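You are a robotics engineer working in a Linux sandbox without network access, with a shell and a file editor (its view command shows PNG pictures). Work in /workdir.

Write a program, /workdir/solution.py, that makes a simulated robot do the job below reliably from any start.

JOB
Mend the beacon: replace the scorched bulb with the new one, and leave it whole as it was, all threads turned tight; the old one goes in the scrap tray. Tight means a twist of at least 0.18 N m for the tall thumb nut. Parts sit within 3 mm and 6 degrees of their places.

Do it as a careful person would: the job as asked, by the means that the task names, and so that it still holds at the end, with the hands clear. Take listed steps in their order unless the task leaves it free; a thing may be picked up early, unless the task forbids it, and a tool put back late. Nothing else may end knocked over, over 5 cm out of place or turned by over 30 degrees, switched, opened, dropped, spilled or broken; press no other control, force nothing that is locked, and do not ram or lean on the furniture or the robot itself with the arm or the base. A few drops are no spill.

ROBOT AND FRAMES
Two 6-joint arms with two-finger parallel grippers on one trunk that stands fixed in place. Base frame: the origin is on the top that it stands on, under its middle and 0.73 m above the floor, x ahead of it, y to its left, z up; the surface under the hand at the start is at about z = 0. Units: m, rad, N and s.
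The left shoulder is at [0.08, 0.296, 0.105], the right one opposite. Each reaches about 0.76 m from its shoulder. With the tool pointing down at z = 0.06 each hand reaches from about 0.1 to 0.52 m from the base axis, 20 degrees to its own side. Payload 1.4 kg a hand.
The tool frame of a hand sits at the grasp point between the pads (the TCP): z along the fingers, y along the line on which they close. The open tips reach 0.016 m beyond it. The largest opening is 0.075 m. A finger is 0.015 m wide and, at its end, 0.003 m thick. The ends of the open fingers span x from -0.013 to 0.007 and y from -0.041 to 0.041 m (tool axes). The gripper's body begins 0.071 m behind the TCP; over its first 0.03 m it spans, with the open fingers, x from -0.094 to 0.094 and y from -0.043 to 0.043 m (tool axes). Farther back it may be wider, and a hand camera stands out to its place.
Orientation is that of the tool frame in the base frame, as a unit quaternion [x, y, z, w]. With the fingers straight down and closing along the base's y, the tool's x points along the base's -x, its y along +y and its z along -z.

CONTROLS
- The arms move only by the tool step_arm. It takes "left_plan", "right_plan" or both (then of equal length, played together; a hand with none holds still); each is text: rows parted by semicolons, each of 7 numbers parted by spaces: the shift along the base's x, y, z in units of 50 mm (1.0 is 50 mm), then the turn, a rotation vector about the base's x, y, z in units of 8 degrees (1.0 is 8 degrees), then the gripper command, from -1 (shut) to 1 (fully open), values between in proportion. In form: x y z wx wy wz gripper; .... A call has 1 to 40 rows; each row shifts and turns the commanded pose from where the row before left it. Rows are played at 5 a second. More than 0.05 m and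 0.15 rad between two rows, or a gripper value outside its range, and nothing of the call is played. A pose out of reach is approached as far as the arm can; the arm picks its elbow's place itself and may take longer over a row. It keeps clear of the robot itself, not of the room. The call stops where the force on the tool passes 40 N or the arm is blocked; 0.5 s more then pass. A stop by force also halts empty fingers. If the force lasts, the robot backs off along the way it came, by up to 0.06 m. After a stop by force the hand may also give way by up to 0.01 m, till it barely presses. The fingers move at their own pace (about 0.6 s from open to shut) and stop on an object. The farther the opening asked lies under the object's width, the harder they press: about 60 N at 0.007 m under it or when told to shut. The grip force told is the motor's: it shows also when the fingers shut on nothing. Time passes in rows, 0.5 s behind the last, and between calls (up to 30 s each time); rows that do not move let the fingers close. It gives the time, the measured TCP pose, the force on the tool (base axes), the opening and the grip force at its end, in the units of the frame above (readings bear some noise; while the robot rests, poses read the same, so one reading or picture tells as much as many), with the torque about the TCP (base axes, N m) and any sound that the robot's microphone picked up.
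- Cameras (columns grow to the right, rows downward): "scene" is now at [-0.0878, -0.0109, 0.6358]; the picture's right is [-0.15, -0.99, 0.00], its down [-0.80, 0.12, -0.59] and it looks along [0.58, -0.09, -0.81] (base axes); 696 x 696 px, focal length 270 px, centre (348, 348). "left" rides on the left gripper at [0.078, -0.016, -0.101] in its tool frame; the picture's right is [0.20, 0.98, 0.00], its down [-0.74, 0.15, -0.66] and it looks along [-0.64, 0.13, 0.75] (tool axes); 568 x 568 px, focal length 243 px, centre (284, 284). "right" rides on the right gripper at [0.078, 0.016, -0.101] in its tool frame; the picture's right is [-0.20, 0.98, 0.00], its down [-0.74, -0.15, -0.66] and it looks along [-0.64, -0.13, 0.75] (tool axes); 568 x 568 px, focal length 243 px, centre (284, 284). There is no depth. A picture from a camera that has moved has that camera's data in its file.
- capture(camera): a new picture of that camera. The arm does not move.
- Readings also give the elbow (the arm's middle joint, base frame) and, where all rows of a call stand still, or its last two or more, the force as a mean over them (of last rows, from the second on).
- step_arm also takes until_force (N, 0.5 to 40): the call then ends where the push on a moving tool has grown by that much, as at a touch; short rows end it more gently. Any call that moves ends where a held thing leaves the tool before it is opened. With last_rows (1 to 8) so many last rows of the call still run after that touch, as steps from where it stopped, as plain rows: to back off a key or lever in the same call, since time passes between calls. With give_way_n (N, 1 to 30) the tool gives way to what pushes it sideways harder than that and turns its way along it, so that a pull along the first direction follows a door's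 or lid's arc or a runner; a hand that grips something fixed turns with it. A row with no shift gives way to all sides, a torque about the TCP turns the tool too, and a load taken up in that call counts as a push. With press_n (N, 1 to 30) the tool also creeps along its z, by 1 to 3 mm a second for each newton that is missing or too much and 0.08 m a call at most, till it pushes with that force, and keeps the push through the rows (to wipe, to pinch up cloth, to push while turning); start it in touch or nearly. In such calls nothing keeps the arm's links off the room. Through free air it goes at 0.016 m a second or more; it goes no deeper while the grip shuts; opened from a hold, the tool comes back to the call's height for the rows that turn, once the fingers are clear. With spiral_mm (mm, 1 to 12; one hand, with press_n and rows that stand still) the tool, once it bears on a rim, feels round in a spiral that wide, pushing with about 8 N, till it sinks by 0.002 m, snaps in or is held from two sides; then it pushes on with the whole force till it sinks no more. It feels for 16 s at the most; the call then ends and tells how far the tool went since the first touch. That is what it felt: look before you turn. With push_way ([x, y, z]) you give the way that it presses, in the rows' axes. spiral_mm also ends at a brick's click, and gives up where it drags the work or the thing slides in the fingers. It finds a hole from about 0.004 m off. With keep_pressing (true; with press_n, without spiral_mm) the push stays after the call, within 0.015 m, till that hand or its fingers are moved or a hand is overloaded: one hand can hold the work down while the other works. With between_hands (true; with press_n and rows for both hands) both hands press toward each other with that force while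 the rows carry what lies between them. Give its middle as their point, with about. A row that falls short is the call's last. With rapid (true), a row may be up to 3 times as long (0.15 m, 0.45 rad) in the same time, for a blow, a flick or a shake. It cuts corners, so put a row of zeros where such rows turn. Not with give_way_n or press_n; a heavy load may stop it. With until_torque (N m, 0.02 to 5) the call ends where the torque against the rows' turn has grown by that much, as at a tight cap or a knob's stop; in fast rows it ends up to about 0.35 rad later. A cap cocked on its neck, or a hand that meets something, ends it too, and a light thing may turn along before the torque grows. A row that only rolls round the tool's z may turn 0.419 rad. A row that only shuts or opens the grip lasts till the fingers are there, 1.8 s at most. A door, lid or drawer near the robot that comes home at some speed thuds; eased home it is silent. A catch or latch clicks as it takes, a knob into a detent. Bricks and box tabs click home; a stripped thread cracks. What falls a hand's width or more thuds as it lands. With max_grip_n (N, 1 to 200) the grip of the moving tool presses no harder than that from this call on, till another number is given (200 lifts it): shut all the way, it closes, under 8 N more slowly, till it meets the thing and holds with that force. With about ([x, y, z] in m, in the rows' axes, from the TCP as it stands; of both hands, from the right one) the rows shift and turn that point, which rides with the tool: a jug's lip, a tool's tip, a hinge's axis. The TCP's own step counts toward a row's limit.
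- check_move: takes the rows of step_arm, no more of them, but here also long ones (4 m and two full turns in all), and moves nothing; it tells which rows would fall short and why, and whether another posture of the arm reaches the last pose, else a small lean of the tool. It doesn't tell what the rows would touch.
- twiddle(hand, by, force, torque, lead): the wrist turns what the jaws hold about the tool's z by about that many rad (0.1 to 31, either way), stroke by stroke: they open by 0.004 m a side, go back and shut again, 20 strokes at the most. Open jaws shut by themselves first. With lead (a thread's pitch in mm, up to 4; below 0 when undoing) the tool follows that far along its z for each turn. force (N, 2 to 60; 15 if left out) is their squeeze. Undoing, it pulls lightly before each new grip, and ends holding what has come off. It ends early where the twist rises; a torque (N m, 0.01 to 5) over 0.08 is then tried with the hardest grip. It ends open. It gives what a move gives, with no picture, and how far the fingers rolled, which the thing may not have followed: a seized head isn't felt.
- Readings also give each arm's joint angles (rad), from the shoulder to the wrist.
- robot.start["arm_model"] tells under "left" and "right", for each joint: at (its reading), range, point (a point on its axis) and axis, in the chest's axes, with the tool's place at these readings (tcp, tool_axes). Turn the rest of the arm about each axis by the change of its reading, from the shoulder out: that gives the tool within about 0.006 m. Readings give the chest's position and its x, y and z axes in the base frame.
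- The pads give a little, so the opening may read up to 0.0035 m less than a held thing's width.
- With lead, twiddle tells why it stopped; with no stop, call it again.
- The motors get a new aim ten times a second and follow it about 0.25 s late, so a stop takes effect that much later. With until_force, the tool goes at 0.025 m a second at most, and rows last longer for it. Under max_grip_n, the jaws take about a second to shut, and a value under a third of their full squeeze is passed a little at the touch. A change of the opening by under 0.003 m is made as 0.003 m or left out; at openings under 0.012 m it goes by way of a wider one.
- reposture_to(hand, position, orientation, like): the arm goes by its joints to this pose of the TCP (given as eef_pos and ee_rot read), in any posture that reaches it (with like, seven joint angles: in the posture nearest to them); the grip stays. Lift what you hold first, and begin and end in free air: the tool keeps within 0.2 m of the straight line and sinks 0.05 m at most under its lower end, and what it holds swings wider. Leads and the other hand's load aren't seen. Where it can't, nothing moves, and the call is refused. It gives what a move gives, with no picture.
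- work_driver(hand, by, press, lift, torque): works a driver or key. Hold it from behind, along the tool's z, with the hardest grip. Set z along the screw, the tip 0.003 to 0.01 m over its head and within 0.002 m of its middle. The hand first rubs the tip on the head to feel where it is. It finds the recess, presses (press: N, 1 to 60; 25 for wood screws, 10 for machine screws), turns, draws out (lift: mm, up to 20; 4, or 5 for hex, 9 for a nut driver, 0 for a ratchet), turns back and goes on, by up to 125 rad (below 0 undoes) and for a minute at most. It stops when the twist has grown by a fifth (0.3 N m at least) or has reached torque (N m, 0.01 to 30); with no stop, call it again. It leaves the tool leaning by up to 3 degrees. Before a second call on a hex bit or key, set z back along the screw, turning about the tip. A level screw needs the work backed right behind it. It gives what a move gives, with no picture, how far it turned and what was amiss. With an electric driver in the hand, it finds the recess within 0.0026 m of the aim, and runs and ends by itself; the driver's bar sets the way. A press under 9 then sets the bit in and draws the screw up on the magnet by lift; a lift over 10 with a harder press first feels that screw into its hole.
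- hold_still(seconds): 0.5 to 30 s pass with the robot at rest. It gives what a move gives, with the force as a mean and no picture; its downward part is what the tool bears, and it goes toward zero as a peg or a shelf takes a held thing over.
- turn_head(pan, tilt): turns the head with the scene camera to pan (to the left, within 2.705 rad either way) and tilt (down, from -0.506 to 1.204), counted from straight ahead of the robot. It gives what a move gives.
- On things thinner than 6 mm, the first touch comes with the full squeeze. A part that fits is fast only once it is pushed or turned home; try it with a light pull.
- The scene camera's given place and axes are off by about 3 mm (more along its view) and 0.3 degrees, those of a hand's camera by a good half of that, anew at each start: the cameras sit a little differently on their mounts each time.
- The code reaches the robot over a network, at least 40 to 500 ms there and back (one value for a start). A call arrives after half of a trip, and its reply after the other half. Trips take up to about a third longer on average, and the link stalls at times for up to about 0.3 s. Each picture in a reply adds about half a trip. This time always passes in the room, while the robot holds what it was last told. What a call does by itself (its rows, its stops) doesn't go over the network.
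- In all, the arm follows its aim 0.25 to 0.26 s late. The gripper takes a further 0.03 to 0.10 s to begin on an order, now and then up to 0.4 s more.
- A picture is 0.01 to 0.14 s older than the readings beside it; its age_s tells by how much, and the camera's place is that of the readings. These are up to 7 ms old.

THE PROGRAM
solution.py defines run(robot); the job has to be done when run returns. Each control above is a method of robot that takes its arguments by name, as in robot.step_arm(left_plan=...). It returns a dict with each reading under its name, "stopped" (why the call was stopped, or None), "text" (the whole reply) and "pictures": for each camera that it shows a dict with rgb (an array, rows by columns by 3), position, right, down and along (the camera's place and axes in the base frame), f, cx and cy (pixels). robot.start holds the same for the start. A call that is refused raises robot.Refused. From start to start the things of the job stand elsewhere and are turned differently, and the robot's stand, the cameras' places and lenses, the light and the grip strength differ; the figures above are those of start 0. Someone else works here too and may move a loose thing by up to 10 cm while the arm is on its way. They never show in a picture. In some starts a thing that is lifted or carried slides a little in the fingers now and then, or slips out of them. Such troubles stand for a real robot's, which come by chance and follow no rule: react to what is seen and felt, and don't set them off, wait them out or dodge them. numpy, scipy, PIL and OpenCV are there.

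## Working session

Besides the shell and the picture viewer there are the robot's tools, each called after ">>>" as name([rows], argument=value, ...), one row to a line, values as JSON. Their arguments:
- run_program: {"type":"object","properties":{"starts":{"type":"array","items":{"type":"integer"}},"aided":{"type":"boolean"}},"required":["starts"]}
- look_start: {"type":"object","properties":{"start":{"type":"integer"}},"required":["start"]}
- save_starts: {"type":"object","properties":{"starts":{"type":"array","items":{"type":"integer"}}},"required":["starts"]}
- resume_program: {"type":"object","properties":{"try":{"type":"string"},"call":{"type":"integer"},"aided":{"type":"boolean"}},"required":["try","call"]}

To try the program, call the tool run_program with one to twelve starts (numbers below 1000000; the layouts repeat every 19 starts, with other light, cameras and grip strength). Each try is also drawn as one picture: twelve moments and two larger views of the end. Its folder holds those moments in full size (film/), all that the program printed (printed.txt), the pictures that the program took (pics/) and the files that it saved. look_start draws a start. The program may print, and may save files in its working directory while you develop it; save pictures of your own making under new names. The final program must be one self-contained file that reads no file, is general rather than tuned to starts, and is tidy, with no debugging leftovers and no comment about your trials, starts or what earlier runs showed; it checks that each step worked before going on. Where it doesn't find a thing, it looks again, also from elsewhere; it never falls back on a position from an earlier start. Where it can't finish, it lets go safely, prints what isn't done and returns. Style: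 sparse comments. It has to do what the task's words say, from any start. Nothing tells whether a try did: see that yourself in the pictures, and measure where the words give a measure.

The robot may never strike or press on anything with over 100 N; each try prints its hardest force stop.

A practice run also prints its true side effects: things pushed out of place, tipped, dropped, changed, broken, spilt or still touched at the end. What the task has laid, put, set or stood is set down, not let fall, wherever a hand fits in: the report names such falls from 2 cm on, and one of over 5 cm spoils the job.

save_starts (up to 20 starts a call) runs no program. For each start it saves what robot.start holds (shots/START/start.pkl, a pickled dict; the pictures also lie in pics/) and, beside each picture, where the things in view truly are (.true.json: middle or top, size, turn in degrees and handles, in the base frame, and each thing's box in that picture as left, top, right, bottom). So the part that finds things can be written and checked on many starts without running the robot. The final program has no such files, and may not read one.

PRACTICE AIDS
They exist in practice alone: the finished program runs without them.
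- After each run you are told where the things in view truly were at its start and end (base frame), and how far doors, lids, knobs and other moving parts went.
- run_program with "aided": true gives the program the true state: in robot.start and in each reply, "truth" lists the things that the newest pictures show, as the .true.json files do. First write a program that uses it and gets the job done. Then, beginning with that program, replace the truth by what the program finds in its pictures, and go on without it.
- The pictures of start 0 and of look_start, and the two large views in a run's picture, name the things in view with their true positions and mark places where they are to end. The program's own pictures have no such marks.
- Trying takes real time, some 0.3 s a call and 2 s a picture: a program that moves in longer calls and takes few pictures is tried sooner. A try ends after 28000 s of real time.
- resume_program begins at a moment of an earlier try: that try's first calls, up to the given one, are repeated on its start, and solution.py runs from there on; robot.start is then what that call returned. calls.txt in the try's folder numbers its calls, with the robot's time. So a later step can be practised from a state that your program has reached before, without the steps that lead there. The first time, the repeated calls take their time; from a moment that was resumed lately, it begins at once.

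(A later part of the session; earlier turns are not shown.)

```bash
cd /workdir && cat src/a_geom.py src/b_parts.py src/c_vision.py
```

```text
"""Mend the beacon: take it apart, swap the bulb, and build it up again."""
import contextlib
import copy

import cv2
import numpy as np
from scipy.ndimage import map_coordinates
from scipy.spatial import ConvexHull
from scipy.spatial.transform import Rotation

inv = np.linalg.inv
norm = np.linalg.norm
HANDS = ('left', 'right')
UP = np.array([0.0, 0.0, 1.0])
FULL = 0.075


class Trouble(Exception):
    """The job cannot go on."""


class Setback(Exception):
    """A step did not work and is worth another try."""


# ---------------------------------------------------------------- poses

def spin(v):
    v = np.array(v, float)
    return Rotation.from_rotvec(v.reshape(-1, 3)).as_matrix().reshape(v.shape + (3,))


def rotvec(R):
    return Rotation.from_matrix(R[..., :3, :3].reshape(-1, 3, 3)).as_rotvec().reshape(R.shape[:-2] + (3,))


def pose(p=(0, 0, 0), R=np.eye(3)):
    T = np.zeros(np.broadcast_shapes(np.shape(p)[:-1], R.shape[:-2]) + (4, 4))
    T[..., :3, :3], T[..., :3, 3], T[..., 3, 3] = R, p, 1
    return T


def about(axis, angle):
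    return pose(R=spin(np.multiply.outer(angle, np.eye(3)['xyz'.index(axis)])))


def flat(x, y, yaw=0.0, z=0.0):
    return pose((x, y, z)) @ about('z', yaw)


def exp6(x):
    return pose(x[:3], spin(x[3:]))


def log6(T):
    return np.r_[T[:3, 3], rotvec(T)]


def gap(A, B):
    """Shift and turn, in the world's axes, that lead from pose A to pose B."""
    turn = rotvec(B[..., :3, :3] @ A[..., :3, :3].swapaxes(-1, -2))
    return np.concatenate([B[..., :3, 3] - A[..., :3, 3], turn], -1)


def shifted(T, d):
    d = np.asarray(d, float)
    return pose(T[..., :3, 3] + d[..., :3], spin(d[..., 3:]) @ T[..., :3, :3] if d.shape[-1] > 3 else T[..., :3, :3])


def raised(T, dz):
    return shifted(T, np.multiply.outer(dz, UP))


def carry(T, P):
    return np.asarray(P) @ T[..., :3, :3].swapaxes(-1, -2) + (T[:3, 3] if T.ndim == 2 else T[..., None, :3, 3])


def unit(v):
    return np.asarray(v, float) / max(norm(v), 1e-12)


def square(R):
    u, _, v = np.linalg.svd(R)
    return u @ v


def heading(v):
    return np.arctan2(v[..., 1], v[..., 0])


def wrap(a, period=2 * np.pi):
    return (a + period / 2) % period - period / 2


def lean(T):
    return np.arccos(np.clip(T[..., 2, 2], -1, 1))


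def facing(yaw, tilt=0.0):
    """Tool axes: fingers down, leaning by tilt toward the heading yaw, in which the camera looks."""
    return about('z', yaw) @ about('y', -np.asarray(tilt)) @ np.diag([-1.0, 1.0, -1.0, 1.0])


def grid(*axes):
    return [a.ravel() for a in np.meshgrid(*axes, indexing='ij')]


def doubt(T, frame, errors):
    """Covariance of pose T, in its own frame, from errors of shift and turn (columns) in another frame."""
    M = inv(T) @ frame
    R = M[:3, :3]
    A = np.block([[R, np.cross(M[:3, 3], R.T).T], [np.zeros((3, 3)), R]]) @ errors
    return A @ A.T


# ---------------------------------------------------------------- shapes

class Solid:
    """A convex piece; kind says how its outline shows (None: it only hides others)."""

    def __init__(self, points, kind=None):
        self.V, self.kind = np.array(points, float), kind
        self.planes = np.unique(np.round(ConvexHull(self.V).equations, 7), axis=0)
        self.middle = (self.V.min(0) + self.V.max(0)) / 2
        self.radius = norm(self.V - self.middle, axis=1).max()

    def hides(self, eye, P, slack):
        D = P - eye
        length = norm(D, axis=1)
        near = norm(np.cross(D, self.middle - eye), axis=1) < self.radius * length
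        out = np.zeros(len(P), bool)
        if near.any():
            den = D[near] @ self.planes[:, :3].T
            t = -(self.planes[:, :3] @ eye + self.planes[:, 3]) / np.where(np.abs(den) < 1e-12, 1e-12, den)
            t0, t1 = np.where(den < 0, t, -9).max(1), np.where(den >= 0, t, 9).min(1)
            out[near] = (t0 < t1) & (t1 > 0) & (t0 < 1 - (slack / length)[near])
        return out


class Lump:
    """A box with its upright edges rounded by r: the rough bulk of a thing that the arms keep clear of."""

    def __init__(self, r, z0, z1, hx=0.0, hy=0.0, x=0.0, y=0.0):
        self.r, self.half, self.T = r, np.array([hx, hy, (z1 - z0) / 2]), pose((x, y, (z0 + z1) / 2))

    def at(self, T):
        lump = copy.copy(self)
        lump.T = T @ self.T
        return lump

    def distance(self, P):
        def corner(a, b):
            return np.sqrt(np.maximum(a, 0) ** 2 + np.maximum(b, 0) ** 2) + np.minimum(np.maximum(a, b), 0)
        d = np.abs((P - self.T[:3, 3]) @ self.T[:3, :3]) - self.half
        return corner(corner(d[..., 0], d[..., 1]) - self.r, d[..., 2])

    def dots(self):
        a, k = grid((np.arange(8) + 0.5) * np.pi / 4, (-1, 0, 1))
        way = np.c_[np.cos(a), np.sin(a), 0 * a]
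        return carry(self.T, (np.sign(way) + np.outer(k, UP)) * self.half + self.r * way)


def lathe(*rings, x=0.0, n=32):
    return np.array([(x + r * np.cos(a), r * np.sin(a), z) for r, z in rings for a in np.arange(n) * 2 * np.pi / n])


def drum(r, z0, z1, x=0.0, edge=0.0, n=32):
    arc = np.linspace(0, np.pi / 2, 4 if edge else 1)
    return lathe((r, z0), *zip(r - edge * (1 - np.cos(arc)), z1 - edge * (1 - np.sin(arc))), x=x, n=n)


def block(hx, hy, z0, z1, edge=0.0, x=0.0):
    arc = np.linspace(0, np.pi / 2, 4 if edge else 1)
    d = np.array([(np.cos(a) * np.cos(b), np.sin(a) * np.cos(b), np.sin(b)) for a in arc for b in arc])
    half = np.array([hx, hy, (z1 - z0) / 2]) - edge
    corners = [np.array([i, j, k]) * (half + edge * d) for i in (-1, 1) for j in (-1, 1) for k in (-1, 1)]
    return np.vstack(corners) + (x, 0, (z0 + z1) / 2)


def rod(a, b, r):
    a, b = np.array(a, float), np.array(b, float)
    u = unit(np.cross(b - a, (0.3, 0.5, 0.8)))
    v = np.cross(unit(b - a), u)
    return np.array([p + r * (u * np.cos(t) + v * np.sin(t)) for p in (a, b) for t in np.arange(10) * np.pi / 5])


def fingers(width, kind='dark'):
    levels = [(0.0162, 0.005, -0.0073, 0.00255), (-0.012, 0.0058, -0.0289, 0.007), (-0.062, 0.006, -0.0492, 0.0278)]
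    return [Solid([(x, side * (width / 2 + 0.0004 + y), z) for z, near, far, thick in pair
                   for x, y in ((near, 0), (far, 0), (near, thick), (far, 0.3 * thick))], kind)
            for side in (-1, 1) for pair in zip(levels, levels[1:])]


# ---------------------------------------------------------------- the things of the job

TOP, STUD, PITCH, THREAD = 0.028, 0.064, 0.001, 0.006
WIRES = [(0.029 * np.cos(a), 0.029 * np.sin(a)) for a in np.radians([45, 135, 225, 315])]

BASE = ([Solid(block(0.0829, 0.0427, -0.01, 0.028, 0.0049), 'warm'), Solid(block(0.1043, 0.0115, 0, 0.0028), 'any'),
         Solid(drum(0.0203, 0.028, 0.03), 'any'), Solid(drum(0.0122, 0.03, 0.037), 'dark')]
        + [Solid(drum(0.009, 0.028, 0.032, x), 'any') for x in (-STUD, STUD)]
        + [Solid(drum(0.0029, 0.032, 0.0454, x, n=16), 'any') for x in (-STUD, STUD)])
BASE_BULK = [Lump(0.004, 0, 0.028, 0.079, 0.039), Lump(0, 0, 0.005, 0.105, 0.012), Lump(0.02, 0.028, 0.038),
             Lump(0.004, 0.028, 0.046, x=-STUD), Lump(0.004, 0.028, 0.046, x=STUD)]

TRAY = [Solid(np.vstack([drum(0.007, 0, 0.024, x, 0.002, 16) + (0, y, 0) for x in (-0.0535, 0.0535)
                         for y in (-0.0375, 0.0375)]), 'yellow')]
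TRAY_FLOOR = 0.004
TRAY_BULK = ([Lump(0, 0, TRAY_FLOOR, 0.06, 0.045)]
             + [Lump(0.003, 0, 0.026, 0, 0.042, x=x) for x in (-0.057, 0.057)]
             + [Lump(0.003, 0, 0.026, 0.057, 0, y=y) for y in (-0.042, 0.042)])

CHIP_ROWS = (0.0204, 0.0274, 0.0344)
CHIPS = [Solid(carry(about('z', k * np.pi / 3), block(0.0004, 0.0021, z - 0.0021, z + 0.0021, x=0.0102)), 'chip')
         for k in range(6) for z in CHIP_ROWS]

EASEL = about('x', np.radians(-29.5))
LEAFLET = [Solid(carry(EASEL, block(0.2124, 0.001, 0, 0.303)), 'warm')]
LEAFLET_BULK = [Lump(0.005, 0, 0.305, 0.212, 0.01, y=0.01).at(EASEL), Lump(0, 0, 0.12, 0.212, 0.06, y=0.135)]


def moved(shape, T, shown=True):
    solids = [copy.copy(s) for s in shape]
    for s in solids:
        normals = s.planes[:, :3] @ T[:3, :3].T
        s.V, s.middle, s.kind = carry(T, s.V), carry(T, s.middle), s.kind if shown else None
        s.planes = np.c_[normals, s.planes[:, 3] - normals @ T[:3, 3]]
    return solids


class Part:
    """A loose part: its make, its seat on the beacon, and where it is now.

    It is pinched at height pinch, depth beyond the TCP, where it is width wide. Over its seat, the tight fit
    begins at height mouth, and it is free of what it covers at height clear. It rests at the angles in leans.
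    """

    def __init__(self, name, shape, bulk, seat, width, pinch, depth, force, mouth, clear, leans,
                 tilt=0.25, turned=True, threaded=False):
        self.name, self.shape, self.bulk, self.seat = name, shape, bulk, pose(seat)
        self.width, self.pinch, self.depth, self.force, self.tilt = width, pinch, depth, force, tilt
        self.mouth, self.clear, self.leans = mouth, clear, np.radians(leans)
        self.turned, self.threaded = turned, threaded
        self.V = np.vstack([s.V for s in shape])
        self.middle = np.array([0, 0, self.V[:, 2].max() / 2])
        self.radius = norm(self.V[:, :2], axis=1).max()
        self.place, self.pose, self.untouched, self.left_alone = 'seat', None, True, False
        self.hand = self.grip = self.taken = None
        self.taken_from = self.twist = 0.0

    def laid(self, R, xy, floor=0.0):
        """Poses with the turns R that touch the floor and have the part's middle over xy."""
        middle = R[..., :3, :3] @ self.middle
        low = (R[..., 2, :3] @ self.V.T).min(-1)
        return shifted(R, np.stack(np.broadcast_arrays(*(xy - middle[..., :2]).T, floor - low), -1))

    def rests(self, xy, step=np.pi / 12, floor=0.0):
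        """Poses in which it may rest at xy; left alone, it is still the same way up."""
        leans = [self.nearest_lean(self.pose)] if self.left_alone else self.leans
        turns = [about('z', yaw) @ about('y', a) @ about('z', np.pi / 2) for a in leans
                 for yaw in (np.arange(0, 2 * np.pi, step) if np.sin(a) > 0.1 else
                             [0] if self.turned else np.arange(0, np.pi, step / 2))]
        return self.laid(np.array(turns), xy, floor)

    def nearest_lean(self, T):
        return self.leans[np.abs(self.leans - lean(T)).argmin()]

    def settled(self, T, floor=0.0):
        """The rest that the part comes to when let go at T."""
        off = self.nearest_lean(T) - lean(T)
        R = pose(R=spin(off * unit(np.cross(UP, T[:3, 2]))) @ T[:3, :3])
        return self.laid(R, self.centre(T)[:2], floor)

    def found_at(self, T):
        """Take a measured pose; of the turns that look alike, keep the one nearest to the last."""
        turn = 0.0 if self.pose is None else heading((inv(T) @ self.pose)[:, 0])
        self.pose = T @ about('z', turn if self.turned else turn - wrap(turn, np.pi))

    def centre(self, T=None):
        return carry(self.pose if T is None else T, self.middle)

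    def upright(self):
        return lean(self.pose) < 0.3

    def held_at(self, yaw, tilt):
        """Tool poses in the part's frame; from the side the fingers reach only a little past its axis."""
        depth = np.where(np.abs(tilt) < 0.8, self.depth, 0.016 - min(0.2 * self.width, 0.008))
        return pose((0, 0, self.pinch)) @ facing(yaw, tilt) @ pose(np.multiply.outer(-depth, UP))

    def held_by_ends(self, down, tilt, side, skew, aside):
        R = about('z', down) @ about('x', skew) @ about('z', tilt) @ about('y', np.pi / 2) @ about('z', side * np.pi / 2)
        return pose(self.middle) @ R @ pose(np.outer(aside, (1, 0, 0)) - 0.0115 * UP)

    def pinched(self, grip):
        """The point between the pads, and the part's width there."""
        return (self.middle, 2 * self.middle[2]) if abs(grip[2, 1]) > 0.7 else (self.pinch * UP, self.width)

    def hold(self, hand, grip):
        self.hand, self.grip = hand, self.squeezed(grip)
        self.taken = self.grip

    def squeezed(self, grip):
        """The grip after the pads have centred the part and turned it flat against them."""
        point, T = self.pinched(grip)[0], inv(grip)
        axis = T[:3, 2]
        flush = unit(axis * ((0, 1, 0) if abs(axis[1]) > 0.7 else (1, 0, 1)))
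        R = spin(np.cross(axis, flush)) @ T[:3, :3]
        return inv(pose(carry(T, point) * (1, 0, 1) - R @ point, R))


def make_parts():
    nut = [Solid(drum(0.0128, 0.0151, 0.0278), 'dark'), Solid(drum(0.0064, 0, 0.0151), 'warm'),
           Solid(drum(0.0031, 0.0278, 0.028, n=16), 'dark')]
    guard = ([Solid(drum(0.009, 0.0558, 0.0707, edge=0.001), 'any'), Solid(drum(0.0311, 0, 0.0029), 'any'),
              Solid(drum(0.0249, 0.0027, 0.0035), 'any'), Solid(block(0.0739, 0.0097, 0, 0.0029), 'any')]
             + [Solid(drum(0.0042, 0.0029, 0.0031, x, n=16), 'any') for x in (-STUD, STUD)]
             + [Solid(rod((x, y, 0.003), (x, y, 0.056), 0.0015)) for x, y in WIRES]
             + [Solid(rod((0, 0, 0.058), (x, y, 0.058), 0.0015)) for x, y in WIRES])
    guard_bulk = [Lump(0.002, 0, 0.0595, 0.02, 0.02), Lump(0.009, 0.056, 0.071), Lump(0, 0, 0.003, 0.074, 0.01),
                  Lump(0.031, 0, 0.003)]
    lens = [Solid(lathe((0.0237, 0.051), (0.021, 0.054)), 'red'), Solid(drum(0.0291, 0, 0.0035), 'red'),
            Solid(drum(0.0233, 0.0038, 0.0508))]
    diffuser = [Solid(drum(0.0167, 0, 0.0443), 'faint'), Solid(lathe((0.0167, 0.0443), (0.0153, 0.0464)), 'faint'),
                Solid(drum(0.014, 0.0464, 0.0466), 'pale')]

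    def bulb(name, kind, force):
        shape = [Solid(drum(0.01, 0.0145, 0.0404, edge=0.003), kind), Solid(drum(0.0075, 0, 0.0145), 'any'),
                 Solid(drum(0.0046, 0.0404, 0.0406, n=16), 'any')]
        return Part(name, shape, [Lump(0.01, 0, 0.04)], (0, 0, 0.028), 0.02, 0.029, 0.008, force, 0.01, 0.01,
                    (0, 90, 180))

    return [Part('thumb nut', nut, [Lump(0.0128, 0, 0.028)], (x, 0, 0.035), 0.0256, 0.0218, 0.0097, 20, 0.011, 0.011,
                 (0, 67, 90, 180), tilt=0.0, threaded=True) for x in (STUD, -STUD)] + [
        Part('guard', guard, guard_bulk, (0, 0, 0.032), 0.018, 0.0665, 0.011, 50, 0.014, 0.051, (0, 99), turned=False),
        Part('lens', lens, [Lump(0.023, 0, 0.0545), Lump(0.029, 0, 0.004)], (0, 0, 0.028), 0.047, 0.036, 0.004, 30,
             0.005, 0.047, (0, 97, 180)),
        Part('diffuser', diffuser, [Lump(0.0167, 0, 0.047)], (0, 0, 0.028), 0.0334, 0.032, 0.004, 25, 0.005, 0.04,
             (0, 90, 180)),
        bulb('scorched bulb', 'dark', 18), bulb('new bulb', 'bulb', 28)]


# ---------------------------------------------------------------- outlines in pictures

class View:
    """A picture, the camera's pose, and what of the robot's own hand blocks the sight."""

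    def __init__(self, picture, name):
        self.rgb, self.f, self.name = picture['rgb'], picture['f'], name
        self.c = np.array([picture['cx'], picture['cy']]) - 0.5
        self.given = pose(picture['position'], square(np.array([picture[k] for k in ('right', 'down', 'along')]).T))
        self.T, self.own = self.given, []
        self.last_row = self.rgb.shape[0] - 5 if name == 'scene' else 372
        self.blind = np.zeros(self.rgb.shape[:2], np.uint8)
        self.blind[self.last_row:] = 1
        rgb = self.rgb.astype(np.float32)
        tone = np.log(cv2.GaussianBlur(rgb, (0, 0), 1.0) + 12)
        self.F = np.dstack([cv2.GaussianBlur(rgb.mean(2), (0, 0), 0.7),
                            tone[..., 0] - tone[..., 2], tone[..., 0] - tone[..., 1]])
        warm = np.ascontiguousarray(self.F[..., 1])
        self.specks = np.clip(cv2.morphologyEx(warm, cv2.MORPH_TOPHAT, np.ones((31, 31))) / 0.6 - 0.2, 0, 1)
        self._slopes = {}

    def shut_out(self, solids):
        self.own = solids
        for s in solids:
            cover(self.blind, self.flatten(s.V), 3)

    def flatten(self, Pc):
        return self.c + self.f * Pc[..., :2] / np.maximum(Pc[..., 2:], 1e-3)

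    def pixel(self, P):
        return self.flatten(carry(inv(self.T), P))

    def ground(self, uv, z=0.0):
        uv = np.asarray(uv, float)
        d = np.concatenate([(uv - self.c) / self.f, np.ones(uv.shape[:-1] + (1,))], -1) @ self.T[:3, :3].T
        return self.T[:3, 3] + d * (z - self.T[2, 3]) / np.minimum(d[..., 2:], -1e-3)

    def inside(self, uv):
        return (uv > 4).all(-1) & (uv[..., 0] < self.rgb.shape[1] - 5) & (uv[..., 1] < self.last_row)

    def read(self, uv):
        at = [uv[..., 1], uv[..., 0]]
        return np.stack([map_coordinates(self.F[..., k], at, order=1, mode='nearest') for k in range(3)], -1)

    def slopes(self, blur):
        if blur not in self._slopes:
            G = cv2.GaussianBlur(self.F, (0, 0), blur)
            g = np.stack([cv2.Sobel(G, -1, 1, 0), cv2.Sobel(G, -1, 0, 1)], -1) * (0.5 + blur) / 4
            g[..., 0, :] /= G[..., :1] + 25
            g[self.blind > 0] = 0
            self._slopes[blur] = g
        return self._slopes[blur]


def cover(mask, uv, border):
    hull = cv2.convexHull(np.clip(uv, -3000, 3000).round().astype(np.int32))
    cv2.fillConvexPoly(mask, hull, 1)
    cv2.polylines(mask, [hull], True, 1, 2 * border + 1)


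KINDS = ('dark', 'warm', 'bulb', 'red', 'yellow', 'chip', 'pale', 'faint', 'any')
SEEN = 0.4


def strength(kind, g):
    """How well a step g (inside minus outside: lightness, warmth, redness) suits an outline of that kind."""
    light, warm, red = g[..., 0], g[..., 1], g[..., 2]
    either = norm(g, axis=-1)
    return np.choose(kind, [-light, 0.7 * np.abs(light) + 2.5 * warm, either, 0.3 * red - light, 0.5 * warm, warm,
                            2.2 * light, norm(g * (2.2, 0.5, 0.5), axis=-1), either])


def speckle(view, T, shifts=np.zeros((1, 3))):
    """How well the new bulb's yellow chips show at pose T, by shift and by turn about its axis in steps of 10 degrees."""
    eye = carry(inv(T), view.T[:3, 3])

    def yellow(rings, n, normal=None):
        P = lathe(*rings, n=n)
        normal = P * (1, 1, 0) / norm(P[:, :2], axis=1, keepdims=True) if normal is None else normal
        weight = np.maximum(((eye - P) * normal).sum(1) / norm(eye) - 0.1, 0)
        seen = np.zeros((len(shifts), len(P)))
        uv = view.pixel(carry(T, P[weight > 0]) + shifts[:, None])
        seen[:, weight > 0] = map_coordinates(view.specks, [uv[..., 1], uv[..., 0]], order=0)
        return np.array([seen * weight, 0 * seen + weight]).reshape(2, len(shifts), -1, 6).sum(2)

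    chips = yellow([(0.0106, z) for z in CHIP_ROWS], 36)
    on = chips + yellow([(0.0032, 0.0406)], 6, UP).sum(2, keepdims=True)
    plain = (yellow([(0.01, 0.016), (0.01, 0.0239), (0.01, 0.0309), (0.0075, 0.005), (0.0075, 0.011)], 18)
             + yellow([(0.007, 0.0404)], 18, UP) + yellow([(0.005, 0)], 18, -UP))
    off = np.roll(chips, 3, 2) + plain.mean(2, keepdims=True)
    return on[0] / (on[1] + 0.5) - off[0] / (off[1] + 0.5)


def outline(view, shape, T, others=(), step=2.5, hide=True):
    """Visible outline of a shape: points in its own frame, outward normals in the picture, kinds, pieces."""
    M = inv(view.T) @ T
    found = []
    for i, s in enumerate(shape):
        Pc = carry(M, s.V)
        if s.kind is None or Pc[:, 2].min() < 0.005:
            continue
        uv = view.flatten(Pc)
        a = cv2.convexHull(uv.astype(np.float32), returnPoints=False).ravel()
        b = np.roll(a, -1)
        side = norm(uv[b] - uv[a], axis=1) + 1e-9
        ends = np.r_[0, np.cumsum(side)]
        at = np.arange(step / 2, min(ends[-1], 4000), step)
        k = np.searchsorted(ends, at) - 1
        a, b, t = a[k], b[k], (at - ends[k]) / side[k]
        t = (t * Pc[a, 2] / (t * Pc[a, 2] + (1 - t) * Pc[b, 2]))[:, None]
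        n = (uv[b] - uv[a])[:, ::-1] * (1, -1) / side[k, None]
        n *= np.sign(((uv[a] - uv.mean(0)) * n).sum(1))[:, None]
        found.append((s.V[a] * (1 - t) + s.V[b] * t, n, np.full(len(k), KINDS.index(s.kind)), np.full(len(k), i)))
    if not found:
        return np.zeros((0, 3)), np.zeros((0, 2)), np.zeros(0, int), np.zeros(0, int)
    P, n, kind, piece = (np.concatenate(x) for x in zip(*found))
    Pc = carry(M, P)
    ok = carry(T, P)[:, 2] > -0.003
    screens = [(s, T) for s in shape] + [(s, np.eye(4)) for s in others]
    if hide:
        ok &= view.inside(view.flatten(Pc))
        screens += [(s, view.T) for s in view.own]
    pixel = np.c_[n, np.zeros(len(n))] * Pc[:, 2:] / view.f @ M[:3, :3]
    rays = carry(T, np.vstack([P, P + 2.2 * pixel, P - 2.2 * pixel]))
    slack = np.repeat([3e-4, 2e-3, 2e-3], len(P))
    for i, (s, S) in enumerate(screens):
        back = inv(S)
        ok &= ~s.hides(carry(back, view.T[:3, 3]), carry(back, rays), slack).reshape(3, -1).any(0) | (piece == i)
    return P[ok], n[ok], kind[ok], piece[ok]


def nearest_edges(view, uv, n, kind, reach):
    s = np.arange(-reach - 1.5, reach + 1.51, 0.5)
    F = view.read(uv[:, None] + s[None, :, None] * n[:, None])
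    g = F[:, :-4] - F[:, 4:]
    g[..., 0] /= F[..., 0].mean(1, keepdims=True) + 25
    s, score = s[2:-2], strength(kind[:, None], g)
    peak = (score[:, 1:-1] >= score[:, :-2]) & (score[:, 1:-1] >= score[:, 2:])
    k = np.argmax(np.clip(score[:, 1:-1], 0, None) * np.exp(-0.75 * (s[1:-1] / reach) ** 2) * peak, 1) + 1
    i = np.arange(len(k))
    a, b, c = score[i, k - 1], score[i, k], score[i, k + 1]
    d = s[k] + 0.5 * np.clip(0.5 * (a - c) / np.minimum(a - 2 * b + c, -1e-9), -1, 1)
    return d, np.clip((b - 0.03) / 0.1, 0, 1) * peak[i, k - 1]


class Fit:
    """Pose of a shape that lays its outline on the edges in some views, given a prior (mean T0, covariance S)."""

    def __init__(self, views, shape, T0, S, others=(), start=None, reaches=(4, 3, 2, 2)):
        self.T, self.views = T0 if start is None else start, views
        prior = inv(S)
        for reach in reaches:
            self.marks = []
            for v in views:
                P, n, kind, piece = outline(v, shape, self.T, others)
                uv = v.pixel(carry(self.T, P))
                d, w = nearest_edges(v, uv, n, kind, reach)
                self.marks.append([P, n, uv + d[:, None] * n, w, d, piece])
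            for _ in range(5):
                self.info, pull = np.zeros((6, 6)), np.zeros(6)
                for v, m in zip(views, self.marks):
                    P, n, target, w = m[:4]
                    M = inv(v.T) @ self.T
                    Pc = carry(M, P)
                    m[4] = r = ((target - v.flatten(Pc)) * n).sum(1)
                    g = v.f / Pc[:, 2:] * np.c_[n, -(n * Pc[:, :2]).sum(1) / Pc[:, 2]] @ M[:3, :3]
                    J, W = np.c_[g, np.cross(P, g)], 2 * w / (1 + (r / (0.3 * reach)) ** 2) ** 2
                    self.info += J.T @ (J * W[:, None])
                    pull += J.T @ (W * r)
                off = log6(inv(T0) @ self.T)
                self.T = self.T @ exp6(np.linalg.solve(self.info + prior, pull - prior @ off))
        self.off = log6(inv(T0) @ self.T)
        self.cov = inv(self.info + prior)
        self.good = np.concatenate([(m[3] > 0.2) & (np.abs(m[4]) < 0.9) for m in self.marks])
        self.count = int(self.good.sum())
        self.share = self.count / max(len(self.good), 12)
        n = np.vstack([m[1] for m in self.marks] + [np.zeros((1, 2))])
        self.all_round = self.share - norm((n - n.mean(0))[:-1][self.good].sum(0)) / max(len(self.good), 12)
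        self.merit = sum((m[3] * np.exp(-m[4] ** 2) - 0.2).sum() for m in self.marks)


def scores(view, P, n, kind, blur, cap=0.1):
    """Mean edge support of outline points P (hypotheses by points by 3, world) with picture normals n."""
    uv = view.pixel(P)
    seen = view.inside(uv)
    ij = np.clip(np.round(uv).astype(int), 0, view.rgb.shape[0] - 1)
    g = -(view.slopes(blur)[ij[..., 1], ij[..., 0]] * n[..., None, :]).sum(-1)
    s = strength(kind, g)
    return (s / (np.abs(s) + cap) * seen).sum(-1) / max(len(kind), 1)


def swing(view, shape, T, span, others=()):
    """Best start for a fit among small swings of the camera, up to span pixels."""
    P, n, kind, _ = outline(view, shape, T, others, step=5, hide=False)
    Pc = carry(inv(view.T) @ T, P)
    line = np.arange(-span, span + 0.1, 2) / view.f
    turns = spin(np.transpose(grid(line, line, np.radians([-5, -2.5, 0, 2.5, 5]) if span > 12 else [0])))
    s = np.concatenate([scores(view, carry(view.T, Pc @ R.swapaxes(1, 2)), n, kind, 1.3)
                        for R in np.array_split(turns, 1 + len(turns) // 500)])
    return view.T @ pose(R=turns[s.argmax()]) @ inv(view.T) @ T


def hunt(view, shape, guesses, span, others=(), blur=1.0, plane=np.eye(3)[:2]):
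    """Slide each guessed pose in a plane, up to span either way: (edge support, pose), the best first."""
    step = max(1.1 * blur * norm(guesses[0][:3, 3] - view.T[:3, 3]) / view.f, span / 40)
    line = np.arange(-int(span / step), int(span / step) + 1) * step
    shifts = np.transpose(grid(line, line)) @ plane
    found = []
    for T in guesses:
        P, n, kind, _ = outline(view, shape, T, others, step=2, hide=False)
        k = slice(0, None, 1 + len(P) // 120)
        s = scores(view, carry(T, P[k]) + shifts[:, None], n[k], kind[k], blur)
        if shape[0].kind == 'bulb':
            s = 0.7 * s + speckle(view, T, shifts).max(1)
        found.append((s.max(), shifted(T, shifts[s.argmax()])))
    return sorted(found, key=lambda f: -f[0])


def peaks(measure, size, count, least):
    """Pixels where a picture-sized measure, blurred by size, is highest."""
    soft = cv2.GaussianBlur(measure.astype(np.float32), (0, 0), size)
    rows, columns = np.nonzero((soft >= cv2.dilate(soft, np.ones((2 * int(2 * size) + 1,) * 2))) & (soft > least))
    return np.c_[columns, rows][np.argsort(-soft[rows, columns])[:count]]


def spread(*sigmas):
    return np.diag(np.square(sigmas))
```

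```bash
cd /workdir && cat src/d_arm.py src/e_rig.py src/f_room.py
```

```text
# ---------------------------------------------------------------- the arms

class Chain:
    """Kinematics of one arm from the robot's own model."""

    def __init__(self, start, hand):
        m, used = start['arm_model'][hand], [0, 1, 3, 4, 5, 6]
        chest = pose(start['chest position'], square(np.array(start['chest axes']).T))
        self.at, self.range = np.array(m['at'])[used], np.array(m['range'])[used]
        self.points = carry(chest, np.array(m['point'])[used])
        self.axes = np.array([unit(a) for a in np.array(m['axis'])[used]]) @ chest[:3, :3].T
        self.tool = chest @ pose(m['tcp'], square(np.array(m['tool_axes']).T))
        self.foot = self.points[0, :2]
        self.ahead = heading(self.tool[:2, 3] - self.foot)
        self.cross = [np.cross(np.eye(3), axis) for axis in self.axes]

    def forward(self, q):
        """Tool pose, Jacobian and a point on each joint's axis; q may hold many postures."""
        R, t = np.eye(3), np.zeros(3)
        axes, points = np.zeros(q.shape + (3,)), np.zeros(q.shape + (3,))
        for i, K in enumerate(self.cross):
            axes[..., i, :], points[..., i, :] = R @ self.axes[i], R @ self.points[i] + t
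            a = (q[..., i] - self.at[i])[..., None, None]
            R = R @ (np.eye(3) + np.sin(a) * K + (1 - np.cos(a)) * (K @ K))
            t = points[..., i, :] - R @ self.points[i]
        T = pose(t, R) @ self.tool
        J = np.concatenate([np.cross(axes, T[..., None, :3, 3] - points), axes], -1)
        return T, J.swapaxes(-1, -2), points

    def solve(self, T, near=None):
        """Joint angles for tool poses T; NaN where there are none."""
        shape, T = T.shape[:-2] + (6,), T.reshape(-1, 4, 4)
        q = np.zeros((len(T), 6)) + ((0, 0.2, 1.7, 1.0, 1.57, 0) if near is None else near)
        if near is None:
            out = heading(T[:, :2, 3] - 0.15 * T[:, :2, 2] - self.foot)
            q[:, 0] = self.at[0] + wrap(out - self.ahead) * self.axes[0, 2]
            q[:, 5] = wrap(heading(np.cross(T[:, :3, 1], UP)) - out) * np.sign(self.axes[5, 2])
        k = np.arange(len(T))
        for _ in range(20):
            now, J, _ = self.forward(q[k])
            e = gap(now, T[k])
            off = np.abs(e).max(1) > 2e-5
            k, J, e = k[off], J[off], e[off]
            if not len(k):
                break
            d = np.linalg.solve(J.swapaxes(1, 2) @ J + 1e-5 * np.eye(6), J.swapaxes(1, 2) @ e[..., None])[..., 0]
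            q[k] += d / np.maximum(1, 2 * np.abs(d).max(1, keepdims=True))
        q[k] = np.nan
        return q.reshape(shape)

    def margin(self, q):
        return np.nan_to_num(np.minimum(q - self.range[:, 0], self.range[:, 1] - q).min(-1), nan=-1)

    def load(self, q):
        """Rough gravity torques on the joints."""
        T, J, points = self.forward(q)
        p = np.moveaxis(points, -2, 0)
        masses = [((p[1] + p[2]) / 2, 12, 2), ((p[2] + p[3]) / 2, 9, 3), (p[4], 4, 4),
                  ((p[5] + T[..., :3, 3]) / 2, 8, 6)]
        moments = sum(np.cross(at[..., None, :] - points, -weight * UP) * (np.arange(6) < joints)[:, None]
                      for at, weight, joints in masses)
        return (moments * J[..., 3:, :].swapaxes(-1, -2)).sum(-1)


MOUNT = {'left': pose((0.0775, -0.0159, -0.1007), spin(np.radians([-34.33, -27.95, 74.72]))),
         'right': pose((0.0774, 0.0162, -0.10145), spin(np.radians([-29.47, -36.25, 96.83])))}
PLAY = np.radians([0.1, 0.1, 0.1, 0.15, 0.15, 0.2])


class Calibration:
    """Kalman filter over the beacon's place, each arm's joint offsets, sag and footing, and the cameras' mounts."""
    FIRST = {'left': 3, 'right': 25, 'scene': 47}

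    def __init__(self, start):
        self.chain = {h: Chain(start, h) for h in HANDS}
        arm = np.r_[np.radians([0.7, 0.7, 0.7, 3.0, 2.0, 3.0]), 0.0006, 0.0006, 0.003, 0.0025,
                    [0.0012] * 3, [0.002] * 3, [0.0035] * 3, 0.007, 0.009, 0.004]
        root = np.diag(np.r_[0.02, 0.02, 0.15, arm, arm, [0.003] * 3, [0.005] * 3])
        self.x = np.zeros(len(root))
        for i in (self.FIRST[h] for h in HANDS):
            # What a wrist offset adds to the reach is made up for at the foot.
            root[i + 16, i + 3] = 0.25 * root[i + 3, i + 3]
            self.x[i + 6:i + 10] = 0.0007, 0.0001, 0.005, 0.002
        self.P = root @ root.T

    def beacon(self, x=None):
        return flat(*(self.x if x is None else x)[:3])

    def bend(self, hand, q, x=None):
        a = (self.x if x is None else x)[self.FIRST[hand]:]
        return a[:6] + np.r_[0, a[6:10], 0] * self.chain[hand].load(q)

    def mount(self, hand, x=None):
        a = (self.x if x is None else x)[self.FIRST[hand]:]
        return MOUNT[hand] @ exp6(a[10:16])

    def footing(self, hand, x=None):
        a, foot = (self.x if x is None else x)[self.FIRST[hand]:], pose((*self.chain[hand].foot, 0))
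        return foot @ exp6(a[16:22]) @ inv(foot)

    def arm(self, hand, q, x=None):
        """True tool pose and joint points at the joint readings q."""
        (T, _, points), F = self.chain[hand].forward(q + self.bend(hand, q, x)), self.footing(hand, x)
        return F @ T, carry(F, points)

    def tool(self, hand, q, x=None):
        return self.arm(hand, q, x)[0]

    def joints(self, hand, T, near=None):
        """Joint readings at which the tool truly is at T."""
        q = self.chain[hand].solve(inv(self.footing(hand)) @ T, None if near is None else near + self.bend(hand, near))
        return q - self.bend(hand, q - self.x[self.FIRST[hand]:][:6])

    def camera(self, view, x=None):
        x = self.x if x is None else x
        if view.name == 'scene':
            return view.given @ exp6(x[self.FIRST['scene']:])
        return self.tool(view.name, view.q, x) @ self.mount(view.name, x)

    def expect(self, seen):
        """Jacobian of the pose seen(x), as a small move in its own frame, with respect to the state."""
        back = inv(seen(self.x))
        return np.array([log6(back @ seen(self.x + d)) / 1e-5 for d in 1e-5 * np.eye(len(self.x))]).T

    def learn(self, G, S, fit):
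        PG = self.P @ G.T
        self.x = self.x + PG @ np.linalg.solve(S, fit.off)
        self.P = self.P - PG @ fit.info @ inv(np.eye(6) + S @ fit.info) @ PG.T
        self.P = (self.P + self.P.T) / 2

    def see_fingers(self, view, width):
        own, view.own = view.own, []
        G = self.expect(lambda x: inv(self.mount(view.name, x)))
        S = G @ self.P @ G.T + spread(1e-4, 1e-4, 1e-4, 5e-4, 5e-4, 5e-4)
        fit = Fit([view], fingers(width), view.T @ inv(self.mount(view.name)), S, reaches=(7, 5, 3, 2, 2))
        view.own = own
        if fit.count > 90:
            self.learn(G, S, fit)
        return fit

    def see_beacon(self, view, shape, others=()):
        """Fit the beacon in a view; a good fit teaches the filter and sets the view's pose."""
        B, before = self.beacon(), view.T
        view.T = self.camera(view)
        G = self.expect(lambda x: inv(self.camera(view, x)) @ self.beacon(x))
        S = G @ self.P @ G.T + spread(2e-4, 2e-4, 2e-4, 1e-3, 1e-3, 1e-3)
        if view.name != 'scene':
            T, J, _ = self.chain[view.name].forward(view.q)
            S = S + doubt(B, pose(T[:3, 3]), J * PLAY)
        pixels = np.sqrt(np.trace(S[:3, :3])) * view.f / norm(view.T[:3, 3] - B[:3, 3])
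        fit = Fit([view], shape, B, S, others, swing(view, shape, B, min(44, 2 * int(1.5 * pixels + 4))), (6, 5, 4, 3, 2, 2))
        if fit.share < 0.7:
            fit = max(fit, Fit([view], shape, B, S, others), Fit([view], shape, B, S, others, reaches=(10, 8, 6, 4, 3, 2, 2)),
                      key=lambda f: f.merit)
        fit.ok = fit.count > 45 and fit.share > 0.5 and fit.off @ np.linalg.solve(S, fit.off) < 80
        if fit.ok:
            seen = inv(view.T) @ fit.T
            self.learn(G, S, fit)
            before = self.beacon() @ inv(seen)
        view.T = before
        return fit


ROW_UNITS = np.r_[[0.05] * 3, [np.radians(8)] * 3]
STIFFNESS = np.array([80.0, 80.0, 80.0, 10.0, 10.0, 10.0])
SHAKE = np.radians([0.5, 0.7, 0.8, -0.7, 0.5, 0.6])
FADE = np.repeat(np.linspace(1, 0, 7) * (-1) ** np.arange(7), 2)


class Rig:
    """The robot, moved and read in true poses. A row is (commanded joints, opening)."""

    def __init__(self, robot):
        self.robot, self.now, self.heard = robot, dict(robot.start), ''
        self.cal = Calibration(robot.start)
        self.chain = self.cal.chain
        self.aim = {h: self.q(h) for h in HANDS}
        self.opening = {h: FULL for h in HANDS}
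        self.lead = {h: np.zeros(6) for h in HANDS}
        self.nudge = {h: np.zeros(6) for h in HANDS}

    def call(self, name, **args):
        reply = getattr(self.robot, name)(**args)
        self.now.update(reply)
        self.heard += ' '.join(line for line in reply['text'].split('\n') if line.startswith('heard'))
        return reply

    def reading(self, hand):
        return pose(self.now[hand + '_eef_pos'], Rotation.from_quat(self.now[hand + '_ee_rot']).as_matrix())

    def q(self, hand):
        told = np.array(self.now[hand + '_joint angles'])[[0, 1, 3, 4, 5, 6]]
        q = self.chain[hand].solve(self.reading(hand), told)
        return q if np.abs(q - told).max() < 0.03 else told

    def tool(self, hand, q=None):
        return shifted(self.cal.tool(hand, self.q(hand) if q is None else q), self.nudge[hand])

    def joints(self, hand, T):
        q = self.cal.joints(hand, shifted(T, -self.nudge[hand]), self.aim[hand])
        if self.chain[hand].margin(q).min() < 0:
            raise Setback('the %s hand cannot reach that far' % hand)
        return q

    def width(self, hand):
        return self.now[hand + '_gripper_width']

    def twist(self, hand):
        return self.now[hand + '_ft_torque'][2]

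    def look(self, name):
        view = View(self.call('capture', camera=name)['pictures'][name], name)
        if name == 'scene':
            view.T = self.cal.camera(view)
        else:
            view.q, view.T = self.q(name), self.tool(name) @ self.cal.mount(name)
            view.shut_out(moved(fingers(self.width(name)), inv(self.cal.mount(name))))
        return view

    def script(self, hand, rows):
        T = self.chain[hand].forward(np.array([self.aim[hand]] + [q for q, _ in rows]))[0]
        numbers = np.c_[gap(T[:-1], T[1:]) / ROW_UNITS, np.clip([2 * w / FULL - 1 for _, w in rows], -1, 1)]
        return {hand + '_plan': ';'.join(' '.join('%.4f' % v for v in row) for row in numbers)}

    def play(self, hand, rows, may_stop=False, **options):
        for i in range(0, len(rows), 40):
            batch = rows[i:i + 40]
            reply = self.call('step_arm', **self.script(hand, batch), **options)
            self.aim[hand], self.opening[hand] = batch[-1]
            if reply['stopped']:
                self.aim[hand] = self.q(hand)
                if may_stop:
                    return True
                raise Setback('the %s hand was stopped: %s' % (hand, reply['stopped']))
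        return False

    def allowed(self, hand, qs):
        """Whether the robot would go through these postures without shying from itself."""
        return 'fall short' not in self.call('check_move', **self.script(hand, [(q, self.opening[hand]) for q in qs]))['text']

    def anchor(self, hand):
        """Make the robot's command the pose that it reads now, so that the rows start from a known place."""
        T, q = self.reading(hand), self.q(hand)
        try:
            self.call('reposture_to', hand=hand, position=T[:3, 3].tolist(),
                      orientation=Rotation.from_matrix(T[:3, :3]).as_quat().tolist(),
                      like=list(self.now[hand + '_joint angles']))
        except self.robot.Refused:
            return
        self.aim[hand], self.lead[hand] = q, np.zeros(6)

    def rows(self, hand, qs, pace=0.03, swing=0.135, start=None, opening=None):
        """Cut a way through joint readings into rows."""
        chain, way = self.chain[hand], []
        q0 = self.aim[hand] if start is None else start
        for q1 in np.array(qs) + self.lead[hand]:
            T = chain.forward(np.linspace(q0, q1, 9))[0]
            d = 8 * gap(T[:-1], T[1:])
            n = 1 + int(max(norm(d[:, :3], axis=1).max() / pace, norm(d[:, 3:], axis=1).max() / swing))
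            way += list(np.linspace(q0, q1, n + 1)[1:])
            q0 = q1
        return [(q, self.opening[hand] if opening is None else opening) for q in way]

    def line(self, hand, T):
        start = self.tool(hand, self.aim[hand] - self.lead[hand])
        d = gap(start, T)
        n = 1 + int(max(norm(d[:3]) / 0.02, norm(d[3:]) / 0.13))
        return self.joints(hand, shifted(start, np.outer(np.arange(1, n + 1) / n, d)))

    def glide(self, hand, T, pace=0.02):
        rows = self.rows(hand, self.line(hand, T), pace)
        self.play(hand, rows + rows[-1:])

    def pushing(self, hand, q, force):
        """The command that makes the soft joints push down at q with that force."""
        return q - self.chain[hand].forward(q)[1][2] * force / STIFFNESS

    def creep(self, hand, T, force=0.0, pace=0.003):
        """Go slowly to T, shaking the joints out of their friction; returns how far above T the tool stays."""
        qs = self.line(hand, T)
        rows = self.rows(hand, list(qs[:-1]) + [self.pushing(hand, qs[-1], force)], pace)
        rows += rows[-1:] * 5
        size = np.minimum(1, np.arange(len(rows))[::-1] / 2)
        self.play(hand, [(q + (-1) ** i * size[i] * SHAKE, w) for i, (q, w) in enumerate(rows)])
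        return self.tool(hand)[2, 3] - T[2, 3]

    def settle(self, hand, T, within=0.0005, tries=3):
        """Come to rest exactly at T by a fading shake, leading the joints by what they still lack."""
        for gain in (1, 0.6, 0.6, 0.6)[:tries]:
            qs = self.line(hand, T)
            rows = self.rows(hand, qs, 0.01)
            self.play(hand, rows + [(rows[-1][0] + a * SHAKE, rows[-1][1]) for a in FADE])
            miss = gap(self.tool(hand), T)
            if norm(miss[:2]) < within and abs(miss[2]) < 2.4 * within and norm(miss[3:]) < 20 * within:
                break
            self.lead[hand] = np.clip(self.lead[hand] + gain * (qs[-1] - self.q(hand)), -0.035, 0.035)

    def jaws(self, hand, opening, force=200):
        self.play(hand, [(self.aim[hand], opening)] * 2, max_grip_n=force)
        return self.width(hand)

    def relax(self, hand):
        self.play(hand, self.rows(hand, [self.q(hand)], 0.005))


# ---------------------------------------------------------------- keeping clear

FINGER = [(0.0162, 0.005, -0.0073, 0.0026), (0.002, 0.0054, -0.018, 0.0048), (-0.012, 0.006, -0.029, 0.007),
          (-0.021, 0.006, -0.04, 0.011), (-0.03, 0.006, -0.05, 0.0145), (-0.039, 0.006, -0.06, 0.018),
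          (-0.049, 0.006, -0.085, 0.023), (-0.056, 0.006, -0.1, 0.028)]
POLE = [Lump(0.052, 0, 0.042), Lump(0.034, 0, 0.075), Lump(0.026, 0, 0.6).at(about('y', -0.2))]


def hand_dots(hand, opening, load=()):
    """Balls (x, y, z, radius) in the tool frame that stand for the hand and what it holds."""
    dots = [(near + (far - near) * u, side * (opening / 2 + thick * v), z, 0)
            for z, near, far, thick in FINGER for side in (-1, 1)
            for u, v in ((0, 1), (1, 1), (0, 0), (0.5, 1), (1, 0))[:2 if z > 0 else 5]]
    dots += [(x, y, z, 0.008) for x in np.linspace(-0.092, 0.003, 5) for y in (-0.038, 0, 0.038) for z in (-0.068, -0.1)]
    dots += [(*carry(MOUNT[hand], (0, 0, -0.009)), 0.022), (0.04, 0, -0.125, 0.018)]
    dots += [(-0.044, 0, z, 0.04) for z in (-0.125, -0.16)]
    return np.array(dots + [(*p, 0.002) for lump in load for p in lump.dots()])


def link_dots(points):
    return np.stack([points[..., a, :] * (1 - t) + points[..., b, :] * t
                     for a, b, ts in ((1, 2, (0.4, 0.7, 1)), (2, 3, (0.25, 0.5, 0.75, 1)), (4, 4, (0,))) for t in ts], -2)


class Room:
    """What stands where, and ways for the arms between it."""

    def __init__(self, rig):
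        self.rig, self.cal = rig, rig.cal
        self.parts = make_parts()
        self.tray = self.leaflet = None
        self.bounds, self.walls, self.shunned = [], [], []
        self.home = {h: np.r_[rig.q(h)[0], -0.5, 1.7, 1.45, 1.57, 0] for h in HANDS}

    def fence(self):
        """Keep the work to a strip round the beacon that is no wider than the arms' own places."""
        B = self.cal.beacon()
        own = np.vstack([carry(inv(B) @ self.cal.tool(h, self.home[h]), hand_dots(h, FULL)[:, :3]) for h in HANDS])
        self.bounds = [Lump(0, -1, 1, 2, 1, y=1.34).at(B)]
        for side in (-1, 1):
            self.bounds += [Lump(0, -1, 1, 1, 2, x=side * (1 + max(0.4, (side * own[:, 0]).max() + 0.045))).at(B),
                            Lump(0, -1, 0.07, 1, 2, x=side * 1.34).at(B)]
            foot = max(side * carry(inv(B), (*chain.foot, 0))[0] for chain in self.rig.chain.values())
            self.walls += [Lump(0, -1, 1, 1, 2, x=side * (1 + max(0.445, foot + 0.135))).at(B)]

    def seat(self, part):
        return self.cal.beacon() @ part.seat

    def furniture(self):
        lumps = [b.at(self.cal.beacon()) for b in BASE_BULK] + POLE
        for T, bulk in ((self.tray, TRAY_BULK), (self.leaflet, LEAFLET_BULK)):
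            lumps += [b.at(T) for b in bulk if T is not None]
        for chain in self.rig.chain.values():
            x, y = chain.foot
            lumps += [Lump(0.06, 0, 0.12, x=x, y=y), Lump(0, 0, 0.006, 0.037, 0.102, x, y)]
        return lumps

    def lying_about(self, but=None):
        return [p for p in self.parts if p is not but and p.place not in ('hand', 'lost')]

    def lumps(self, hand, but=None):
        other = HANDS[hand == 'left']
        T, points = self.cal.arm(other, self.home[other])
        idle = np.vstack([link_dots(points), carry(T, [(-0.044, 0, -0.09), (-0.02, 0, -0.02), (0.05, 0, -0.1)])])
        return (self.furniture() + self.bounds + [b.at(p.pose) for p in self.lying_about(but) for b in p.bulk]
                + [Lump(0.065, z - 0.06, z + 0.06, x=x, y=y) for x, y, z in idle])

    def clearance(self, hand, q, dots, lumps):
        """How far the arm keeps from everything, up to 0.05 m, at each of the joint readings q."""
        T, points = self.cal.arm(hand, q)
        P, links, r = carry(T, dots[:, :3]), link_dots(points), dots[:, 3]
        upper = points[:, 2, None] - points[:, 1, None]
        arm = P - points[:, 1, None]
        t = np.clip((arm * upper).sum(-1) / (upper * upper).sum(-1), 0, 1)
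        free = np.minimum((norm(arm - t[..., None] * upper, axis=-1) - 0.045 - r).min(1), 0.05)
        free = np.minimum(free, 2.5 * (P[..., 2] - r - 0.001).min(1))
        middle = carry(T, [(-0.01, 0, -0.06)])[:, 0]
        size = (norm(dots[:, :3] - (-0.01, 0, -0.06), axis=1) + r).max()
        for lump in lumps:
            k = np.flatnonzero((lump.distance(middle) - size < free) & (free > -0.01))
            if len(k):
                free[k] = np.minimum(free[k], (lump.distance(P[k]) - r).min(1))
        for lump in self.walls + [b for b in lumps if b.half[2] > 0.1 and b.half[:2].max() < 0.5]:
            free = np.minimum(free, lump.distance(links).min(1) - 0.045)
        return free

    def cost(self, hand, stages, dots, lumps, least=0.002, wanted=0.02):
        """Awkwardness of each of many moves through the tool poses in stages; infinite where it cannot be made."""
        chain, cost = self.rig.chain[hand], np.zeros(len(stages[0]))
        k, q = np.arange(len(cost)), None
        for T in stages:
            q = self.cal.joints(hand, T[k], q)
            margin = chain.margin(q)
            for h, S in self.shunned:
                if h == hand:
                    d = gap(S, T[k])
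                    margin[(norm(d[:, :3], axis=1) < 0.03) & (norm(d[:, 3:], axis=1) < 0.25)] = -1
            ok = margin > 0.05
            k, q, margin = k[ok], q[ok], margin[ok]
            if not len(k):
                break
            free = self.clearance(hand, q, dots, lumps)
            cost[k] = np.maximum(cost[k], 3 * np.maximum(1 - free / wanted, 0) ** 2 + np.maximum(1 - margin / 0.3, 0) ** 2
                                 + 0.5 * np.maximum(1 - q[:, 2] / 0.9, 0))
            k, q = k[free > least], q[free > least]
            if not len(k):
                break
        return np.where(np.isin(np.arange(len(cost)), k), cost, np.inf)

    def route(self, hand, q0, q1, dots, lumps, wanted=0.022):
        """Postures on a short, clear way from q0 to q1."""
        chain, rng = self.rig.chain[hand], np.random.default_rng(0)
        rear = -np.eye(6)[1]

        def eased(q):
            tucked = np.r_[q[0], self.home[hand][1:5], q[5]]
            return [q + k * rear for k in (0, 0.1, 0.22, 0.4)] + [q + k * (tucked - q) for k in (0.35, 0.7, 1)]

        ways = [[a, b] for a in eased(q0) for b in eased(q1)] + [[q] for q in eased((q0 + q1) / 2)]
        for size in np.linspace(0.1, 0.6, 250):
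            ways.append([q0 + t * (q1 - q0) + size * (rear / 2 + rng.normal(size=6) * (0.5, 0.5, 0.5, 0.7, 0.5, 1))
                         for t in (0.15, 0.85)])
        ways = [np.array([q0] + way + [q1]) for way in ways if chain.margin(np.array(way)).min() > 0.03] + [np.array([q0, q1])]
        lengths = [np.abs(np.diff(way, axis=0) * (1, 1, 1, 0.6, 0.6, 0.4)).max(1) for way in ways]
        ends = self.clearance(hand, np.array([q0, q1]), dots, lumps)
        best = -np.inf, None
        for i in np.argsort([d.sum() for d in lengths]):
            way, stops = ways[i], np.r_[0, np.cumsum(lengths[i] + 1e-9)]
            s = np.linspace(0, stops[-1], 3 + int(stops[-1] / 0.035))
            q = np.array([np.interp(s, stops, joint) for joint in way.T]).T
            need = np.minimum(wanted, np.minimum(ends[0] + 0.04 * s, ends[1] + 0.04 * s[::-1]))
            spare = (self.clearance(hand, q, dots, lumps) - need).min()
            if spare > best[0]:
                best = spare, way[1:][(lengths[i] > 1e-6) | (np.arange(len(way) - 1) == len(way) - 2)]
            if spare > -0.002:
                break
        if best[0] < -0.01:
            raise Setback('no clear way for the %s hand' % hand)
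        return best[1]
```

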